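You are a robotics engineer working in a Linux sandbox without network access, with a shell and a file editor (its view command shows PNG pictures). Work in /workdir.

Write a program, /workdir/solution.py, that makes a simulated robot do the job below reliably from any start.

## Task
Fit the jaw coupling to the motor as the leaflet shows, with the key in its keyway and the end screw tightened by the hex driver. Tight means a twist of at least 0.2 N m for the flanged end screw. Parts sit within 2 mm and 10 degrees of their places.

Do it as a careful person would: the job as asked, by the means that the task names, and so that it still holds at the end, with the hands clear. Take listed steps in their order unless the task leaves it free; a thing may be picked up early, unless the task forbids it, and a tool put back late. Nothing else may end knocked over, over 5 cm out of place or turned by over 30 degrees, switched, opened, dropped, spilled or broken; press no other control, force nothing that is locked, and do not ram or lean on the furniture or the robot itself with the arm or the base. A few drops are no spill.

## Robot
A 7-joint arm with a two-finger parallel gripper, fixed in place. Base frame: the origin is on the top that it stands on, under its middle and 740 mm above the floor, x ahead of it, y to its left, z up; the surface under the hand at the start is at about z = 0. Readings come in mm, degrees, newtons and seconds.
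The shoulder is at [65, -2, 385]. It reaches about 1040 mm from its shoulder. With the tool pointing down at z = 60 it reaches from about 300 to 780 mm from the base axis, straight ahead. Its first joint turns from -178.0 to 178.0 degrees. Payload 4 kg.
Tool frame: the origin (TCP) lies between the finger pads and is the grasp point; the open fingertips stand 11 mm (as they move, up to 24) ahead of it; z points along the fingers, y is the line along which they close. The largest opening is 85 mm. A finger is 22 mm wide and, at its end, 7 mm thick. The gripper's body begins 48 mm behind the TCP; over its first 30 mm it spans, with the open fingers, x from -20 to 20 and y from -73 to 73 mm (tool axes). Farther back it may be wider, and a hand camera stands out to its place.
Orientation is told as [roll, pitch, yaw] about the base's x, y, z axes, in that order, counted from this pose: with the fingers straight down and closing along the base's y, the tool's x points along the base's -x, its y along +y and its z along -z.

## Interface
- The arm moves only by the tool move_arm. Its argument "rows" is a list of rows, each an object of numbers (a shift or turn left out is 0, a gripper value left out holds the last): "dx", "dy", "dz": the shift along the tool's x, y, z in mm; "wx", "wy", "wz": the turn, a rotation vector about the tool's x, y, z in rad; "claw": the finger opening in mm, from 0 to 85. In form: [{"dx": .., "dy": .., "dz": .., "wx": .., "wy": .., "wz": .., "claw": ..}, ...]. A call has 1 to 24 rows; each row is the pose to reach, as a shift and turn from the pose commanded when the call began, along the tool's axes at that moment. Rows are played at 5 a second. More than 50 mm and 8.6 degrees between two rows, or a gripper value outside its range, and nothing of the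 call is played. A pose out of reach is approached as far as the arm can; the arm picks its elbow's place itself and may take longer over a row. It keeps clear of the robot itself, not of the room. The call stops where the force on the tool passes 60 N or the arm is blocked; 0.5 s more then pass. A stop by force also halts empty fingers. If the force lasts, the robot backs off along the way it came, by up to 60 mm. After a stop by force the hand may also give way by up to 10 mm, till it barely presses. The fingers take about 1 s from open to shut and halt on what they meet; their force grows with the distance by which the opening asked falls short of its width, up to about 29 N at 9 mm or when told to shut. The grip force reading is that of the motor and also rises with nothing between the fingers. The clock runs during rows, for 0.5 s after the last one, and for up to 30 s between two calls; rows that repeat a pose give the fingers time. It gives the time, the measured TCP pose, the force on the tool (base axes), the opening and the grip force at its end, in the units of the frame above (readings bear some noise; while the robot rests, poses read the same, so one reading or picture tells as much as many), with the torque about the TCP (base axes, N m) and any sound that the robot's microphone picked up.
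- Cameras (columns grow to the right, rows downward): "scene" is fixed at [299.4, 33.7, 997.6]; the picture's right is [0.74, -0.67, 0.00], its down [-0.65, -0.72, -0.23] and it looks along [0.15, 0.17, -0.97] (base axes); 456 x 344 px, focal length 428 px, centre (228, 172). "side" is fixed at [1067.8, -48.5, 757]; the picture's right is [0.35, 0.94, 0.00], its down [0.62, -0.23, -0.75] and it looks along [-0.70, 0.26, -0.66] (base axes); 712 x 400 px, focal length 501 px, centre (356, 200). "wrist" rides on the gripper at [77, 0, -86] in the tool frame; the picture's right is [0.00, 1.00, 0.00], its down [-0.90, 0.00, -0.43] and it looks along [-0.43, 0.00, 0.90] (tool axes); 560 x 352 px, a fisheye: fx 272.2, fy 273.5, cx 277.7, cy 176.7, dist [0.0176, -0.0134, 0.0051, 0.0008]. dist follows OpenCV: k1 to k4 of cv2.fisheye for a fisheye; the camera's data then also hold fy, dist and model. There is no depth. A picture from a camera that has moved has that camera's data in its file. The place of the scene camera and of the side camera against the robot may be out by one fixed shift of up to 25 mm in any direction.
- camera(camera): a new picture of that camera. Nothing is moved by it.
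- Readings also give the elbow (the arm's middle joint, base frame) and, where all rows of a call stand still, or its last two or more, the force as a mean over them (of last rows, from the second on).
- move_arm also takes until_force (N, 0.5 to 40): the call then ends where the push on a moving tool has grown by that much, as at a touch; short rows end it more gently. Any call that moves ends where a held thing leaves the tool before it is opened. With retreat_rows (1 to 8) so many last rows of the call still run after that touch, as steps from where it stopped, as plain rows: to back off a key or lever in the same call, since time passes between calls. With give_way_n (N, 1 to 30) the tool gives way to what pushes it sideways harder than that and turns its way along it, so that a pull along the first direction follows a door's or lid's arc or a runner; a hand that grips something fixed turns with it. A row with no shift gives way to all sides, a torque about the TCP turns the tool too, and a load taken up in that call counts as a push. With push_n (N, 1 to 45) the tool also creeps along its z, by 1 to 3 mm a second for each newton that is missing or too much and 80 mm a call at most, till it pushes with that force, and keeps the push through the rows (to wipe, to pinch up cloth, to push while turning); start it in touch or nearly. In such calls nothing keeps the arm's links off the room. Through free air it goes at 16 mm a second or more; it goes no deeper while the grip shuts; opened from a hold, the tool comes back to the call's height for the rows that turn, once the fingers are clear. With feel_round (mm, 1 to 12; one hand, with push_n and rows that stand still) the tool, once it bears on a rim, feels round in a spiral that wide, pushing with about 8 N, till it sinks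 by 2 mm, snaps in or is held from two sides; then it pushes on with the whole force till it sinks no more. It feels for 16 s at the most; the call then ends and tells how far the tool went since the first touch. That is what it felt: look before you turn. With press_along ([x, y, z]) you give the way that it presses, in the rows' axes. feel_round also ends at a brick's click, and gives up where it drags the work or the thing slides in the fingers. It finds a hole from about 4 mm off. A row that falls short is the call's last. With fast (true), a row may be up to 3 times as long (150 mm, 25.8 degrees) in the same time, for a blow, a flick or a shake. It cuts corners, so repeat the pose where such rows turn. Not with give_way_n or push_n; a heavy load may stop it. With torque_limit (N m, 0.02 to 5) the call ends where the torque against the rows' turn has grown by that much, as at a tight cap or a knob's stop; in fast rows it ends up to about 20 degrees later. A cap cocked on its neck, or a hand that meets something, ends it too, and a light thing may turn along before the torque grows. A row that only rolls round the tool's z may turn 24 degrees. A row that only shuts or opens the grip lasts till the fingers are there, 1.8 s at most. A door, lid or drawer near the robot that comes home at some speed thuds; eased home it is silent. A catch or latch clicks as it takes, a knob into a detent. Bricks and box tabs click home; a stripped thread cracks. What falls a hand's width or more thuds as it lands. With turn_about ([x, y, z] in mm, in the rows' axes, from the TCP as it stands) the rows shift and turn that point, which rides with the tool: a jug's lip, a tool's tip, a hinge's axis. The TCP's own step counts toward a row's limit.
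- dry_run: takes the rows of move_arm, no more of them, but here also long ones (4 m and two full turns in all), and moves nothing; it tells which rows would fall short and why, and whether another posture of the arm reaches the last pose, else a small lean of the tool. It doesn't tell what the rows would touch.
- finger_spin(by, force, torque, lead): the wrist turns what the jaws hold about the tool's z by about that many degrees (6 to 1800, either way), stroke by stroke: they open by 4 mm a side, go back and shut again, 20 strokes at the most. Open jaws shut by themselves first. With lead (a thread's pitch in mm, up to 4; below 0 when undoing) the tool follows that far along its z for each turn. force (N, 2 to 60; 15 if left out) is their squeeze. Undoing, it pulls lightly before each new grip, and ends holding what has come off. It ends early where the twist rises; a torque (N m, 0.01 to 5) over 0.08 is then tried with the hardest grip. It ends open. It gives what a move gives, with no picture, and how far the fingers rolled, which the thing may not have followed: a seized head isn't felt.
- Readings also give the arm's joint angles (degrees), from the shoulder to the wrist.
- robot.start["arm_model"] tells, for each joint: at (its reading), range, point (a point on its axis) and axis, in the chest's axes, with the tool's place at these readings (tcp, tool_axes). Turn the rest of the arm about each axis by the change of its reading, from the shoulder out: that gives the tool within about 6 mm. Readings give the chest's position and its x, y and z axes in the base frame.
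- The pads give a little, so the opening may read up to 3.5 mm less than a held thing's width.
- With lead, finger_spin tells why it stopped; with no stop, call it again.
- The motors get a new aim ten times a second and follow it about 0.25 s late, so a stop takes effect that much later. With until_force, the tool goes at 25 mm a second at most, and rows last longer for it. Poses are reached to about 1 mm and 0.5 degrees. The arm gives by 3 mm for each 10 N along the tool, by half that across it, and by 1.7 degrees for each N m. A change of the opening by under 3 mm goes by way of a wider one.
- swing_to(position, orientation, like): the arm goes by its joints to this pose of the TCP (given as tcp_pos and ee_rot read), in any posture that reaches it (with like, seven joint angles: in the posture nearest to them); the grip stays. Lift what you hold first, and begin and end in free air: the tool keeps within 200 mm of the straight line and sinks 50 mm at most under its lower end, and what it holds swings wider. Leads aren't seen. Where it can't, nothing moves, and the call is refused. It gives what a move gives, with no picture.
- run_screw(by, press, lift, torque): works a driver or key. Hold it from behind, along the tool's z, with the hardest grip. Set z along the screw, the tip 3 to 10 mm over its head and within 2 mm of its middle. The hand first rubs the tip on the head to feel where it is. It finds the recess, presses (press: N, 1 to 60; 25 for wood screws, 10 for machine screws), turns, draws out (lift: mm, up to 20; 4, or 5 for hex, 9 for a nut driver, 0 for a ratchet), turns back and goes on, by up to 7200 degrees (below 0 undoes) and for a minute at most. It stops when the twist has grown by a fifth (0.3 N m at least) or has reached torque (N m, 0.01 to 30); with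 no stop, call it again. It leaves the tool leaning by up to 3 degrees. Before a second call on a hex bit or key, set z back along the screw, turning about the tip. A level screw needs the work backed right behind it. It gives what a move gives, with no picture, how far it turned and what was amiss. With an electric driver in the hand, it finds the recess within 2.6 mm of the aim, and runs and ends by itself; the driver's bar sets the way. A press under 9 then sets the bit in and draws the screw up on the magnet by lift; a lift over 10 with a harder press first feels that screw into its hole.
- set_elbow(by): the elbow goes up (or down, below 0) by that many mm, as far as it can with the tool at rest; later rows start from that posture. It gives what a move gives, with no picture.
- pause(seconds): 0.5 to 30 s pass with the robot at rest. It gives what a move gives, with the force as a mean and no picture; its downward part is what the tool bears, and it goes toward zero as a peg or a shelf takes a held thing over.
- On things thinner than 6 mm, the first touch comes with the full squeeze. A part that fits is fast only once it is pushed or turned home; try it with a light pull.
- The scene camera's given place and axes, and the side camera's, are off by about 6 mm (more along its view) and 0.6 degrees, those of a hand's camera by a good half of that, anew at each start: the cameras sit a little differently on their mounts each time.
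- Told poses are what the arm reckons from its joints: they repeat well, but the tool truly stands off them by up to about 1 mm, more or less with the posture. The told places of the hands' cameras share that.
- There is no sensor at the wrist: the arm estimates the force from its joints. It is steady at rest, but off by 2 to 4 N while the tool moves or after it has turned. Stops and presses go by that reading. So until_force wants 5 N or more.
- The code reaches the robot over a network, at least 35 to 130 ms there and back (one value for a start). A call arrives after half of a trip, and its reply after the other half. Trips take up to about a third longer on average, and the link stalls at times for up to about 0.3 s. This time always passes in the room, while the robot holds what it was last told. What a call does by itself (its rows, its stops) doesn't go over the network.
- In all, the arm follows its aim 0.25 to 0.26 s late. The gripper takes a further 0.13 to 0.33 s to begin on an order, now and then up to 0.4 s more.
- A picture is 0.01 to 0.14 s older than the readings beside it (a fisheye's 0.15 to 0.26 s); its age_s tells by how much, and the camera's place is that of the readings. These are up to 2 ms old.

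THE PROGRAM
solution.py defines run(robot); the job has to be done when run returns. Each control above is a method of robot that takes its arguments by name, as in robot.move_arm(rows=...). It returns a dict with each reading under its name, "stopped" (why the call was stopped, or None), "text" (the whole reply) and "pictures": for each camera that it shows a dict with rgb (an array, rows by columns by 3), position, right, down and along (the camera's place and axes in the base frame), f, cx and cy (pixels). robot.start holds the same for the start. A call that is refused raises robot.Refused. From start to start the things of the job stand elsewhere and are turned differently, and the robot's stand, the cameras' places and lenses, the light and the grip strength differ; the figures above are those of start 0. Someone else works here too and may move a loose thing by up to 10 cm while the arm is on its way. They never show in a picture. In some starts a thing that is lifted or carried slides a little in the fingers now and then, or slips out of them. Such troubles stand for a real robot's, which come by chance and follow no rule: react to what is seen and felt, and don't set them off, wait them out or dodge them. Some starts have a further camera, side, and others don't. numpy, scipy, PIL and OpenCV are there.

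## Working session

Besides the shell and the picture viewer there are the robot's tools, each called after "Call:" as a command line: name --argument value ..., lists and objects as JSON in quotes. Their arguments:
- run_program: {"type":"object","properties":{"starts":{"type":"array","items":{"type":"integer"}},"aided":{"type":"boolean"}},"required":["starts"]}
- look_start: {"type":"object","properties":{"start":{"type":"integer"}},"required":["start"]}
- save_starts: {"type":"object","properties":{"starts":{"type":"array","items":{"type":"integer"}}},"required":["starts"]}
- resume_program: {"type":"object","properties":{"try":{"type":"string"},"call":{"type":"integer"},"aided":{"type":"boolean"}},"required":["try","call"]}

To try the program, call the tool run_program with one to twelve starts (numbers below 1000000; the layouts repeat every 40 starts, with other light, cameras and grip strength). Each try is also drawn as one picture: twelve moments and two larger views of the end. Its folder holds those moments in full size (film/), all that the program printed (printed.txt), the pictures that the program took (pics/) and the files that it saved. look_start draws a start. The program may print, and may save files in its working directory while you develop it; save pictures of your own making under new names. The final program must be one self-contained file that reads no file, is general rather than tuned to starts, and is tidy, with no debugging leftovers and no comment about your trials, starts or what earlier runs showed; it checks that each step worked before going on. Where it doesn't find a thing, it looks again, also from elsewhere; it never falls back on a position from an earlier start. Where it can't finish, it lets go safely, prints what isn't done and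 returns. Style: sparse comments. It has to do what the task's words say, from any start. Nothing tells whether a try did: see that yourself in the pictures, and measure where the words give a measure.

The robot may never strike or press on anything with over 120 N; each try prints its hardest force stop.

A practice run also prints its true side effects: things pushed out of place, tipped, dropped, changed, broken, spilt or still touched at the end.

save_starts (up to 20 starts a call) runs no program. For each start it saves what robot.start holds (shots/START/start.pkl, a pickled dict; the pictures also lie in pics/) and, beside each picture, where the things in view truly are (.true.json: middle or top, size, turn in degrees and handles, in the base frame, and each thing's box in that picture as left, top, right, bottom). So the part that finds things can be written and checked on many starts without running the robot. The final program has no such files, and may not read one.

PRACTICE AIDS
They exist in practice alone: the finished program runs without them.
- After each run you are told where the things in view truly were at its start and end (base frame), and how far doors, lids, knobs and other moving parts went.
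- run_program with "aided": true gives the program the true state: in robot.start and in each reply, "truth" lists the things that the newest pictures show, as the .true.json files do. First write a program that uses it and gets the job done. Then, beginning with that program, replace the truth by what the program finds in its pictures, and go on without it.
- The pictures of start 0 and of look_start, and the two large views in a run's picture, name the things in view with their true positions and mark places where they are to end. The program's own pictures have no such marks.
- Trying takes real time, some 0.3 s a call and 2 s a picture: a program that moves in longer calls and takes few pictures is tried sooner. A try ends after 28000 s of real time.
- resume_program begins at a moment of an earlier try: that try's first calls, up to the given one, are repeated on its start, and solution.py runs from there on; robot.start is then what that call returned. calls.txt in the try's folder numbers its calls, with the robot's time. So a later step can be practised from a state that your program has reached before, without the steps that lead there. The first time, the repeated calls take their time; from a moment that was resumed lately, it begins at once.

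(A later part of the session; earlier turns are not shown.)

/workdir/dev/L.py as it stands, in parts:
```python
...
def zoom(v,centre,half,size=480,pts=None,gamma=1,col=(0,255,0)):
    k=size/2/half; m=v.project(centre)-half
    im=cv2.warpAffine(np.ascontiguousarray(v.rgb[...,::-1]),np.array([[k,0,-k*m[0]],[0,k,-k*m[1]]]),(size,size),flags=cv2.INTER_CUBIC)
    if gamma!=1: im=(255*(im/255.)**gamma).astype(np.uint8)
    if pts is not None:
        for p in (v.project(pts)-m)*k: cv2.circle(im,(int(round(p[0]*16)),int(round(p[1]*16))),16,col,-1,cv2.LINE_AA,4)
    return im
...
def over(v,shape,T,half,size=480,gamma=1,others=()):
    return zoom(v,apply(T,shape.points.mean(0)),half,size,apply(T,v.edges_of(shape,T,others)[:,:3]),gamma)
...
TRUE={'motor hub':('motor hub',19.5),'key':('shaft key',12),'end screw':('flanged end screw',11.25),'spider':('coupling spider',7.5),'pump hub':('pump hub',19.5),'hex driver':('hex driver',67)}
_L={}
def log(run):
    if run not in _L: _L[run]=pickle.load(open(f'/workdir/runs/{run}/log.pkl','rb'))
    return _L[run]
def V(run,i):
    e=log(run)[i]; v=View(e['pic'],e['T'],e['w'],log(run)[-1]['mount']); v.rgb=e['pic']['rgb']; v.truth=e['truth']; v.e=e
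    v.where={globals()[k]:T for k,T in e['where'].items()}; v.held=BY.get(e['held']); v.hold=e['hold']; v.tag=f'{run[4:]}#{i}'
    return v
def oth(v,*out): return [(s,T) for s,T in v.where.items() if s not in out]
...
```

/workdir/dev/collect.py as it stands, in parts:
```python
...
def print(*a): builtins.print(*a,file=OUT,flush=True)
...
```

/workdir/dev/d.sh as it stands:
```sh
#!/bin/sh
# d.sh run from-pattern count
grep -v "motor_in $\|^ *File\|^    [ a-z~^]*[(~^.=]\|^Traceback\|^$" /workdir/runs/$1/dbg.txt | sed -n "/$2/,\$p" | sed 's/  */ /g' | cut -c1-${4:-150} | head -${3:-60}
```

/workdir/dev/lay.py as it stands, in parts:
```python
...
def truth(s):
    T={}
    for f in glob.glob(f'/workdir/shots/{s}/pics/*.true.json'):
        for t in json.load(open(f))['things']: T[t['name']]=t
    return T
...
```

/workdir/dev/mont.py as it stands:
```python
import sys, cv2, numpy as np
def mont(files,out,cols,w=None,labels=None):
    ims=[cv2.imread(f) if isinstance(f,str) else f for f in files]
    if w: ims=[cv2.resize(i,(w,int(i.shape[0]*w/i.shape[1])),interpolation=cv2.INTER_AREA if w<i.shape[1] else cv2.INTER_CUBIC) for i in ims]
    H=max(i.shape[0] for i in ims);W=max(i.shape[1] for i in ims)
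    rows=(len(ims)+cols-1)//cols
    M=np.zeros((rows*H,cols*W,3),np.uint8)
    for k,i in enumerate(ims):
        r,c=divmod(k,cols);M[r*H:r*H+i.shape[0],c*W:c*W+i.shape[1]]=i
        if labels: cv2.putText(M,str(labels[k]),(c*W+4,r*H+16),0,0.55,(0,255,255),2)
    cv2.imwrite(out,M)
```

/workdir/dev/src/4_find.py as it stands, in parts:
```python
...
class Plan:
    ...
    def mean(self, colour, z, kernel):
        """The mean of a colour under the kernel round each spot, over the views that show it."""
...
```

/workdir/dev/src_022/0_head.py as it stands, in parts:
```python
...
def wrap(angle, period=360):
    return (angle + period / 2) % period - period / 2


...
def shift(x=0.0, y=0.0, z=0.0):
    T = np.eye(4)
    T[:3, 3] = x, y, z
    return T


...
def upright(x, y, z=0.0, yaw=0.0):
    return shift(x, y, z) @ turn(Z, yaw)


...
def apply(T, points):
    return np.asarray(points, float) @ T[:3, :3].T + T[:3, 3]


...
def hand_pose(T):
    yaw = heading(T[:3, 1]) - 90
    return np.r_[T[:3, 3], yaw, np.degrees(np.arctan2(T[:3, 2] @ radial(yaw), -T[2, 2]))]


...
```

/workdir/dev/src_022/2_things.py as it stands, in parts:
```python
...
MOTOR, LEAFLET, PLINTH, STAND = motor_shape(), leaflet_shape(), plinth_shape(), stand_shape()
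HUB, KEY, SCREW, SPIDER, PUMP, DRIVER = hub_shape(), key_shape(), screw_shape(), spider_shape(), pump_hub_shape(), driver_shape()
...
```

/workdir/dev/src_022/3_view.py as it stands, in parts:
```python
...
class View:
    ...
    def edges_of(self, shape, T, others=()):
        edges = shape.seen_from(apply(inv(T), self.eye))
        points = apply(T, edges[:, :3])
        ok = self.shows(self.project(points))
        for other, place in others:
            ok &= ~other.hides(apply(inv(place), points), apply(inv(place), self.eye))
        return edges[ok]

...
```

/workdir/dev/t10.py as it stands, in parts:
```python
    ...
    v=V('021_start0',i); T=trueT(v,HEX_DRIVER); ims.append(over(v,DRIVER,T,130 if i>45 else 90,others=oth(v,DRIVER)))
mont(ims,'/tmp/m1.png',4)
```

```bash
cd /workdir/dev; echo == 0; ./d.sh 025_start0 "tighten" 400 130 | grep -v "twist (-60\|motor_in\|follow" | awk '/TROUBLE/{n++} n<2' | tail -42;  echo == 2; ./d.sh 025_start2 "tighten" 400 130 | grep -B6 -A3 TROUBLE
```

```text
== 0
 360 513 <enter True head [549.5 210.27 153.6 ] tip [549.59 209.66 149.9 ]
 364 523 turn_back 318.26
 365 524 <twist (15, 3) tip [550.34 210.03 149.11] rel -121 w 23.1 t7 0.02 F [ 2. -1.2 1.6]
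 374 540 <feel True left [ 0.41 -0.03 2.71] foot 149.1 F [0.6 0.6 0.6]
 374 540 <enter True head [549.54 209.96 152.91] tip [549.6 209.72 149.13]
 375 542 <twist (-40,) tip [549.48 209.55 149.12] rel 80 w 23.1 t7 -0.22 F [-2.6 0.7 7.5]
 376 544 <twist (-40,) tip [549.93 210.35 149.15] rel 40 w 23.1 t7 -0.21 F [-3.5 0.2 6. ]
 377 546 <twist (-40,) tip [550.37 210.52 149.03] rel -1 w 23.1 t7 -0.10 F [-2.2 1.2 5.6]
 378 548 <twist (-40,) tip [550.63 209.72 148.83] rel -41 w 23.1 t7 -0.21 F [-0.5 1. 3.7]
 379 549 <twist (-40,) tip [550.56 209.44 148.62] rel -81 w 23.1 t7 -0.21 F [-2.3 1.5 7.5]
 380 551 <twist (-40,) tip [550.1 209.69 148.61] rel -121 w 23.1 t7 -0.08 F [-2.9 0.9 4.5]
 380 551 turn_back 318.26
 381 553 <twist (15, 3) tip [550.14 209.95 148.74] rel -106 w 23.1 t7 -0.04 F [-1.8 0.9 2.3]
 390 568 <feel True left [ 0.29 -0.09 2.81] foot 148.6 F [0.6 1.6 1.5]
 390 568 <enter True head [549.57 209.84 152.31] tip [549.65 209.6 148.63]
 391 571 <twist (-40,) tip [549.39 209.86 148.64] rel 95 w 23.1 t7 -0.04 F [-2.7 -0.2 6.7]
 392 572 <twist (-40,) tip [549.68 210.35 148.33] rel 55 w 23.1 t7 0.07 F [-4.1 2.1 5.8]
 393 574 <twist (-40,) tip [549.91 210.43 148.23] rel 15 w 23.1 t7 0.01 F [-3.1 2.1 5.6]
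 394 576 <twist (-40,) tip [550.23 210.12 148.24] rel -26 w 23.1 t7 -0.00 F [-4.6 4.2 4.2]
 395 578 <twist (-40,) tip [550.32 209.96 148.22] rel -66 w 23.1 t7 0.03 F [-3.2 3. 4.2]
 396 580 <twist (-40,) tip [550.14 209.57 148.03] rel -106 w 23.1 t7 0.08 F [-2.6 2. 5.9]
 396 580 turn_back 318.26
 397 581 <twist (15, 3) tip [550.43 209.64 147.92] rel -91 w 23.1 t7 0.04 F [-2.3 3.4 3.1]
 405 595 <feel True left [0.4 0.35 2.79] foot 148.0 F [-0.6 2.4 0.9]
 405 595 <enter True head [549.61 209.72 151.73] tip [549.5 209.79 148.02]
 406 597 <twist (-40,) tip [549.55 210.03 147.92] rel 50 w 23.1 t7 0.02 F [-2.3 -0.5 5.2]
 407 599 <twist (-40,) tip [551.35 210.69 147.55] rel 10 w 24.1 t7 -0.23 F [-1.1 1.1 3.1]
 408 600 <twist (-10,) tip [550.72 210.47 147.32] rel -0 w 23.1 t7 -0.15 F [-3.3 2.1 4.7]
 409 601 <twist (-10,) tip [551.16 210.46 147.23] rel -10 w 23.7 t7 -0.36 F [-1.8 0.3 5.2]
 409 601 turn_back 133.26
 410 602 <twist (15, 3) tip [550.9 210.67 147.23] rel 4 w 23.7 t7 0.16 F [-0.1 2.6 2.9]
 414 610 <feel True left [-0.28 -0.31 2.89] foot 147.3 F [ 0.6 -1.5 1.8]
 414 610 <enter True head [551.16 210.46 150.93] tip [550.95 209.63 147.34]
 414 610 swivel 28
 421 618 <swivel tilt 28.8 hold [ 52.34 0.01 102.72] err[-3.1 -0.4 -2.8] yaw0 tilt 0/2
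 422 619 <twist (15, 3) tip [551.48 209.64 146.08] rel -41 w 23.1 t7 0.29 F [-0.4 -2. 3.7]
 426 622 TROUBLE in tighten the arm does not get to its goal
 426 622 tighten
 426 622 engage 123.26
 431 628 <inspect_hold #52 hold [ 52.58 -1.01 102.59] pitch -28.9 err[ 2. 0.1 -0.3] yaw0 tilt 1/9 a0.85
 431 628 <sight_tip hold [ 52.79 -1.74 102.48] err[ 1.8 -0.6 -0.3] yaw0 tilt 1/9
 436 636 <feel False left [-0.21 0.81 2.67] foot 146.2 F [-0.7 0.8 4.5]
== 2
 457 630 <twist (15, 3) tip [ 498.98 -259.19 148.08] rel 64 w 24.0 t7 0.25 F [0.5 1.4 3. ]
 465 641 <feel False left [0.13 0.18 2. ] foot 148.2 F [-2.1 -1. 3.7]
 465 641 <enter True head [ 499.3 -259.26 152.68] tip [ 499.03 -258.99 148.18]
 465 641 swivel 10
 471 647 <swivel tilt 10.7 hold [ 17.6 0.56 114.09] err[ 1.4 1.1 -0.7] yaw0 tilt 0/0
 472 648 <twist (15, 3) tip [ 497.71 -255.85 148.47] rel -41 w 24.0 t7 0.45 F [-3. 0.7 3.1]
 476 651 TROUBLE in tighten the arm does not get to its goal
 476 651 tighten
 476 651 engage 79.43
 481 656 <inspect_hold #52 hold [ 21.86 -0.41 113.47] pitch -13.1 err[ 3.5 0.8 -0.6] yaw0 tilt 2/1 a0.85
--
 550 744 <twist (15, 3) tip [ 499.02 -258.75 148.07] rel 40 w 24.0 t7 0.32 F [-1.8 1.5 4.4]
 557 755 <feel False left [ 0.23 -0.3 2.7 ] foot 148.1 F [-0.4 -0.6 4.3]
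 557 755 <enter True head [ 499.01 -258.81 151.87] tip [ 499.28 -259.02 148.07]
 557 755 swivel 10
 563 761 <swivel tilt 11.3 hold [ 17.73 0.3 113.37] err[ 0.7 1.1 -1.1] yaw0 tilt 0/0
 564 762 <twist (15, 3) tip [ 499.11 -258.85 147.89] rel -65 w 23.5 t7 0.24 F [-0.1 2.8 2.1]
 568 766 TROUBLE in tighten the arm does not get to its goal
 568 766 tighten
 568 766 engage 79.43
 571 768 <inspect_hold #58 hold [ 17.53 -0.5 113.36] pitch -11.2 err[ 1.8 0.2 -0.9] yaw0 tilt 0/0 a0.64
```

```bash
cd /workdir/dev; cat > a.py <<'E'
from L import *
ims=[]
run='025_start33'
for i in (29,30,43,44):
    v=V(run,i); T=v.hand@v.hold; ims.append(over(v,v.held.shape,T,75 if i<40 else 40,size=400,others=oth(v)))
run='025_start3'
v=V(run,88); T=v.hand@v.hold; ims.append(over(v,DRIVER,T,90,size=400)); ims.append(zoom(v,apply(T,DRIVER.points.mean(0)),90,400))
v=V(run,35); T=v.where[SCREW]; ims.append(zoom(v,T[:3,3],90,400,np.vstack([apply(v.where[STAND],v.edges_of(STAND,v.where[STAND])[:,:3]),apply(T,v.edges_of(SCREW,T)[:,:3])])))
v=V(run,34); T=v.where[SCREW]; ims.append(zoom(v,T[:3,3],90,400,np.vstack([apply(v.where[STAND],v.edges_of(STAND,v.where[STAND])[:,:3]),apply(T,v.edges_of(SCREW,T)[:,:3])])))
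mont(ims,'/tmp/m1.png',4)
E
python3 a.py
```

```text
(no output)
```

View /tmp/m1.png

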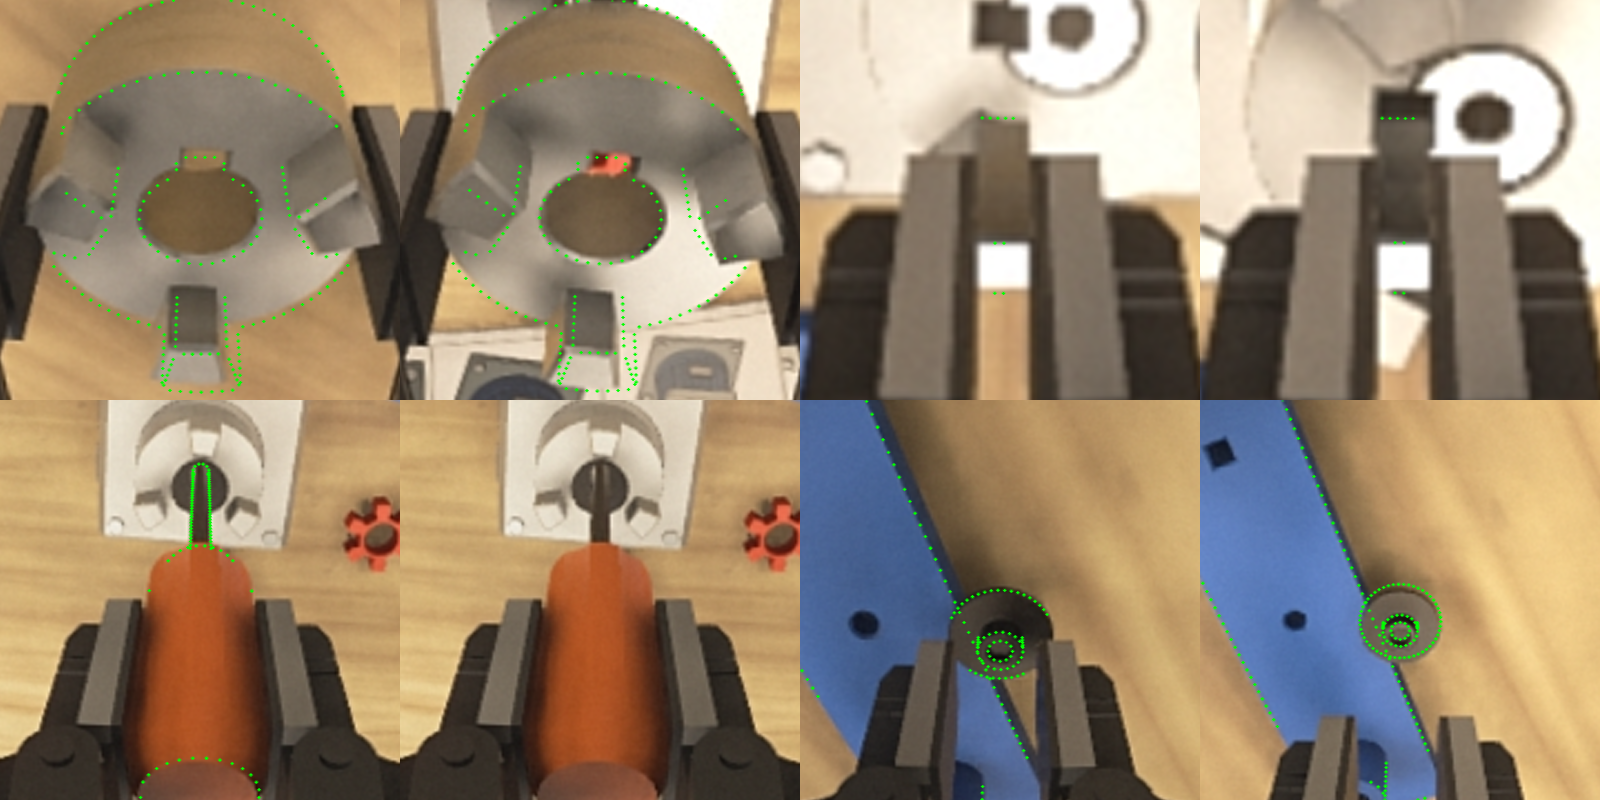

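```bash
cd /workdir/dev; cat > a.py <<'E'
from L import *
import os
rows=[]
for run in sorted(os.listdir('../runs')):
    if run<'021' or not os.path.exists(f'../runs/{run}/log.pkl'): continue
    last=None
    for i,e in enumerate(log(run)):
        if e['held'] in('motor hub','pump hub','spider'):
            n=TRUE[e['held']][0]; t=e['truth'].get(n)
            if t: rows.append((e['held'],run[:3]+'_'+run[9:],i,round(wrap(t['yaw']-hand_pose(e['T'])[3],360)),e['w']))
    _L.clear()
from itertools import groupby
for k,g in groupby(rows,key=lambda r:r[:2]): print(k,[(r[3]%60,r[4]) for r in g])
E
python3 a.py
```

```text
Traceback (most recent call last):
  File "/workdir/dev/a.py", line 11, in <module>
    _L.clear()
    ^^
NameError: name '_L' is not defined
```

```bash
cd /workdir/dev; cat > a.py <<'E'
from L import *
ims=[]
for run,i in (('025_start3',87),('025_start23',None),('025_start0',None)):
    if i is None: i=[k for k,e in enumerate(log(run)) if e['held']=='hex driver'][0]
    v=V(run,i); t=v.truth['hex driver']; T=upright(*t['centre'])@shift(z=-67); T[:2,3]=apply(v.hand@v.hold,67*Z)[:2]*0+T[:2,3]
    print(run,i,t['centre'],t['size'],t['tilt'],hand_pose(v.hand)[4])
    ims.append(over(v,DRIVER,T,95,size=520))
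    v=V(run,i-2); t=v.truth['hex driver']; T=v.where[DRIVER]
    ims.append(over(v,DRIVER,T,60,size=520))
mont(ims[::2]+ims[1::2],'/tmp/m1.png',3)
E
python3 a.py
```

```text
025_start3 87 [396.0, 0.0, 121.0] [24.0, 24.0, 134.0] 0 0.1000027415971428
025_start23 46 [270.0, 62.0, 121.0] [24.0, 24.0, 134.0] 0 10.000029396946845
025_start0 47 [865.0, 218.0, 121.0] [24.0, 24.0, 134.0] 0 28.0
```

View /tmp/m1.png

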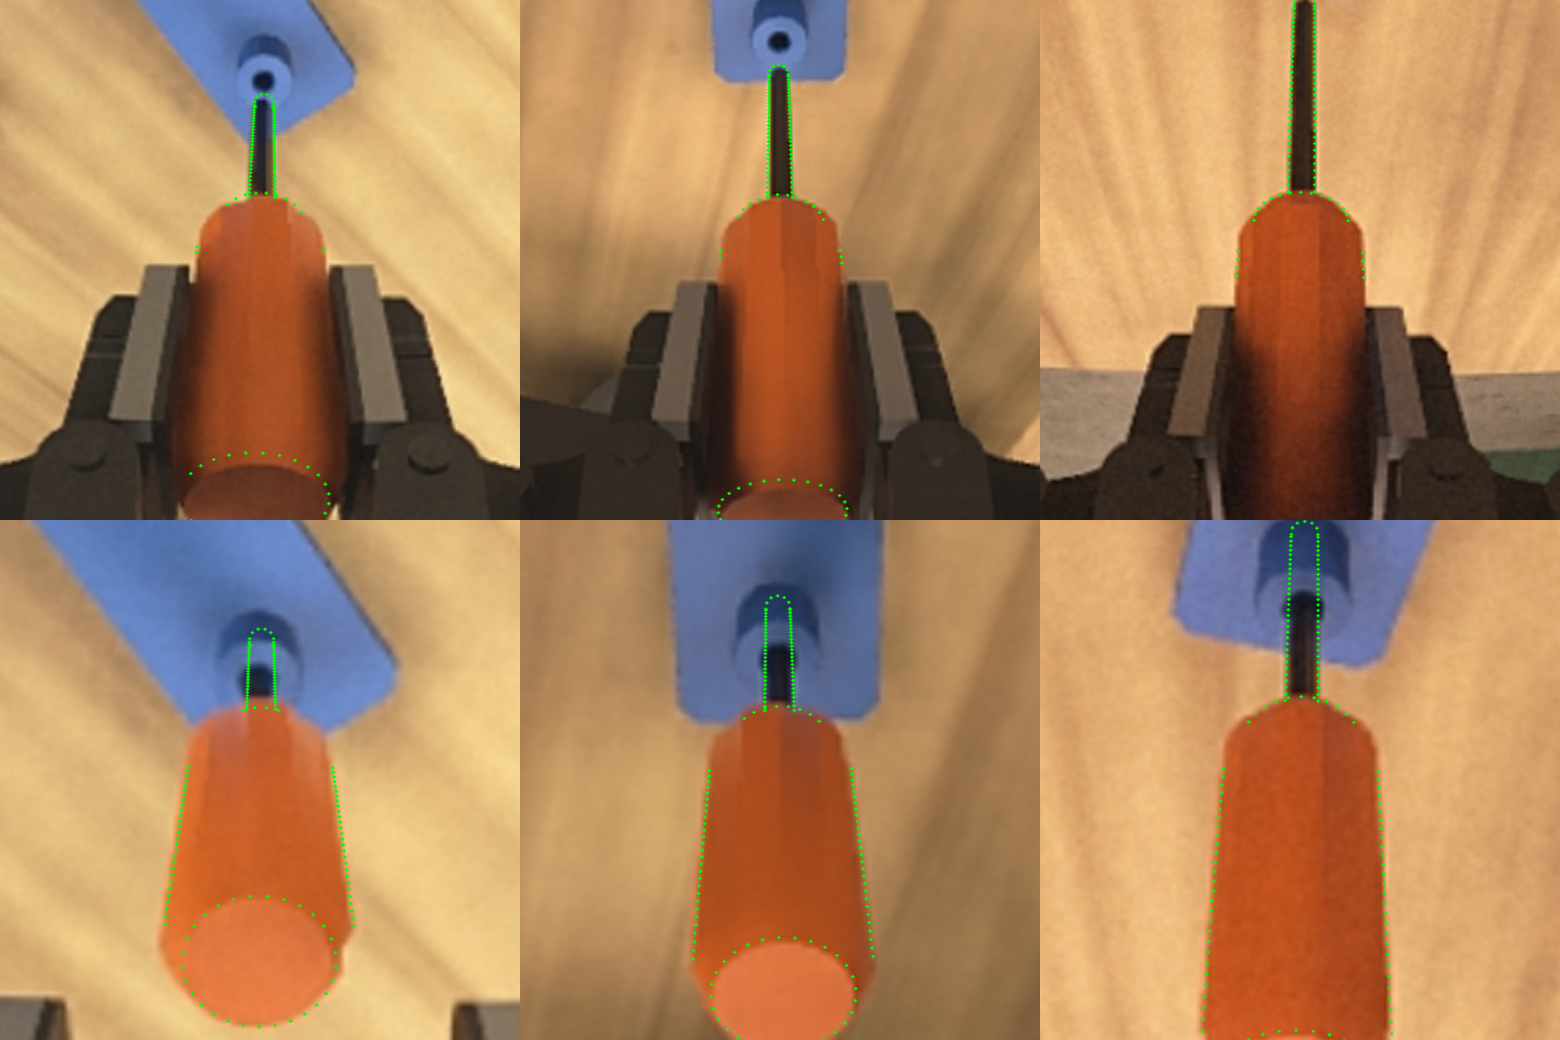

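```bash
cd /workdir/dev; cat > a.py <<'E'
from L import *
import os,L as LL
rows=[]
for run in sorted(os.listdir('../runs')):
    if run<'021' or not os.path.exists(f'../runs/{run}/log.pkl'): continue
    for i,e in enumerate(log(run)):
        if e['held'] in('motor hub','pump hub','spider'):
            n=TRUE[e['held']][0]; t=e['truth'].get(n)
            if t: rows.append((e['held'],run[:3]+'_'+run[9:],i,round(wrap(t['yaw']-hand_pose(e['T'])[3],360)),e['w']))
    LL._L.clear()
from itertools import groupby
for k,g in groupby(rows,key=lambda r:r[:2]): print(k,' '.join('%d:%.1f'%(r[3]%60,r[4]) for r in g))
E
python3 a.py; ./d.sh 025_start2 "put_back" 70 130 | grep -v "motor_in\|follow"
```

```text
('motor hub', '021_0') 30:54.9 30:54.9 30:54.9
('motor hub', '021_33') 46:53.8 44:53.8 44:53.8 44:53.8 45:53.8 45:53.8 45:53.8 45:53.8 45:53.8 44:53.8 45:53.8 44:53.8
('motor hub', '022_0') 30:54.9 30:54.9 29:54.9
('motor hub', '022_23') 45:53.4
('motor hub', '022_33') 15:53.8 15:53.1 15:53.1
('motor hub', '022_8') 0:54.9 0:54.9 59:54.9
('motor hub', '025_0') 45:53.2 45:53.2 45:53.2
('motor hub', '025_1') 16:53.5 16:53.5 16:53.5
('motor hub', '025_2') 31:54.7 31:54.7 31:54.7
('spider', '025_2') 30:53.3 30:53.3 30:53.3
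('pump hub', '025_2') 20:54.0 30:54.7 30:54.7 30:54.7
('motor hub', '025_23') 0:55.0 0:55.0 55:55.0 55:55.0
('motor hub', '025_3') 14:53.1 15:53.1 15:53.1
('motor hub', '025_33') 0:54.7 26:54.7 22:54.4 22:54.4 26:54.7 25:54.7 25:54.7
('motor hub', '025_39') 2:3.0 0:54.8 0:54.8 0:54.8
('motor hub', '025_8') 45:53.2 45:53.2 45:53.2
 648 859 put_back
 651 864 <inspect_hold #64 hold [ 15.06 -0.88 111.52] pitch -13.2 err[ 3.1 -0.4 -0.1] yaw0 tilt 1/0 a0.90
 654 866 <inspect_hold #65 hold [ 14.7 -0.48 111.49] pitch -13.0 err[ 3.8 -0.7 -0.1] yaw0 tilt 0/1 a0.88
 654 866 <sight_tip hold [ 14.85 -0.44 111.46] err[ 3.6 -0.6 -0.1] yaw0 tilt 0/1
 659 871 <feel True left [ 0.61 -0.72 32.96] foot 33.9 F [-0.7 1.3 1. ]
 663 874 <inspect_hold #66 hold [ 19.06 -0.41 111.15] pitch -15.0 err[ 1.8 -0.2 -1. ] yaw0 tilt 2/1 a0.95
 663 874 <sight_tip hold [ 19.22 -0.28 111.11] err[ 1.7 -0.1 -1. ] yaw0 tilt 2/1
 668 879 <feel True left [ 0.29 0.14 32.1 ] foot 33.2 F [-2.3 1. -0.2]
 673 882 <inspect_hold #67 hold [ 18.66 -0.19 111.14] pitch -14.9 err[ 1.6 -0.5 -0.6] yaw0 tilt 0/2 a0.89
 673 882 <sight_tip hold [ 17.91 -0.07 111.34] err[ 2.3 -0.3 -0.6] yaw0 tilt 0/2
 678 887 <feel True left [-0.66 0.43 32.5 ] foot 33.4 F [0.6 2.2 2. ]
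 685 892 <inspect_hold #68 hold [ 18.56 -0.22 111.36] pitch -14.7 err[ 1.8 -1. -0.8] yaw0 tilt 1/3 a0.89
 685 892 <sight_tip hold [ 18.34 -0.16 111.42] err[ 2. -0.9 -0.8] yaw0 tilt 1/3
 690 900 <feel True left [ 0.2 -0.21 2.47] foot 3.5 F [-2. -0.2 1.7]
 693 904 mount spider
 700 912 <grip False polar [518. -8. 89. -16. 0.] w 69.1/69
 710 924 <feel False left [-0.17 0.21 -0.1 ] foot F [ 0.7 -1.1 0.5]
 717 930 <grip True polar [529. -14. 29. 51. -0.] w 53.3/69
 720 932 <inspect_hold #74 hold [-0.01 0.04 28.71] pitch 0.5 err[ 0.7 -0.1 0.4] yaw-0 tilt 1/0 a0.85
 720 932 insert spider
 723 938 <inspect_hold #75 hold [-0.09 -0.08 28.7 ] pitch 0.4 err[ 0.6 -0.2 0. ] yaw0 tilt 1/1 a0.83
 726 940 <inspect_hold #76 hold [ 0.02 0.14 28.69] pitch 0.4 err[ 1.1 -0.6 0.6] yaw0 tilt 0/0 a0.85
 731 946 <feel False left [0.25 0.24 0.41] foot 151.9 F [ 0.2 -0.8 -0.1]
 740 953 <offset_of (-1.47,-0.81,0.93) [([501.0, -260.0, 152.0], 179.0, 0)]
 740 953 mount pump hub
 740 953 set_aside pump hub
 744 958 <grip False polar [780. -25. 156. -13. -22.] w 71.3/71
 744 958 set_aside pump hub
 754 969 <feel False left [ 0.62 -0.3 0.08] foot F [0.4 1.1 1.2]
 761 975 <grip True polar [779. -26. 35. -4. -22.] w 54.0/71
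 764 978 put_down [ 670.5 -218. 0. ] y120
 767 981 <inspect_hold #83 hold [-9.06 0.01 34.16] pitch 22.2 err[ 1.6 -0.1 -0.9] yaw-50 tilt 0/0 a0.97
 772 987 <feel False left [0.88 0.24 2.15] foot -0.3 F [-1.3 -0.5 0.4]
 787 1007 <feel False left [ 0.23 0.33 -0.56] foot F [-1.3 -0.6 0.4]
 794 1013 <grip True polar [649. -20. 37. 100. 0.] w 54.7/71
 799 1017 <inspect_hold #87 hold [-0.4 0.1 36.85] pitch -0.1 err[ 0.1 -0.6 0.3] yaw-0 tilt 0/0 a0.90
 799 1017 insert pump hub
 802 1023 <inspect_hold #88 hold [-0.7 0.02 36.7 ] pitch -0.2 err[ 2. -0.3 0.5] yaw0 tilt 0/0 a0.88
 808 1027 <inspect_hold #89 hold [-0.38 -0.09 36.7 ] pitch -0.2 err[ 1.7 -0.7 0.6] yaw0 tilt 0/0 a0.86
 813 1035 <feel True left [ 0.05 -0.33 3.62] foot 145.5 F [ 0.3 1.5 -2.1]
 822 1043 <offset_of (-0.22,0.45,0.93) [([500.0, -260.0, 165.0], 60.0, 0)]
```

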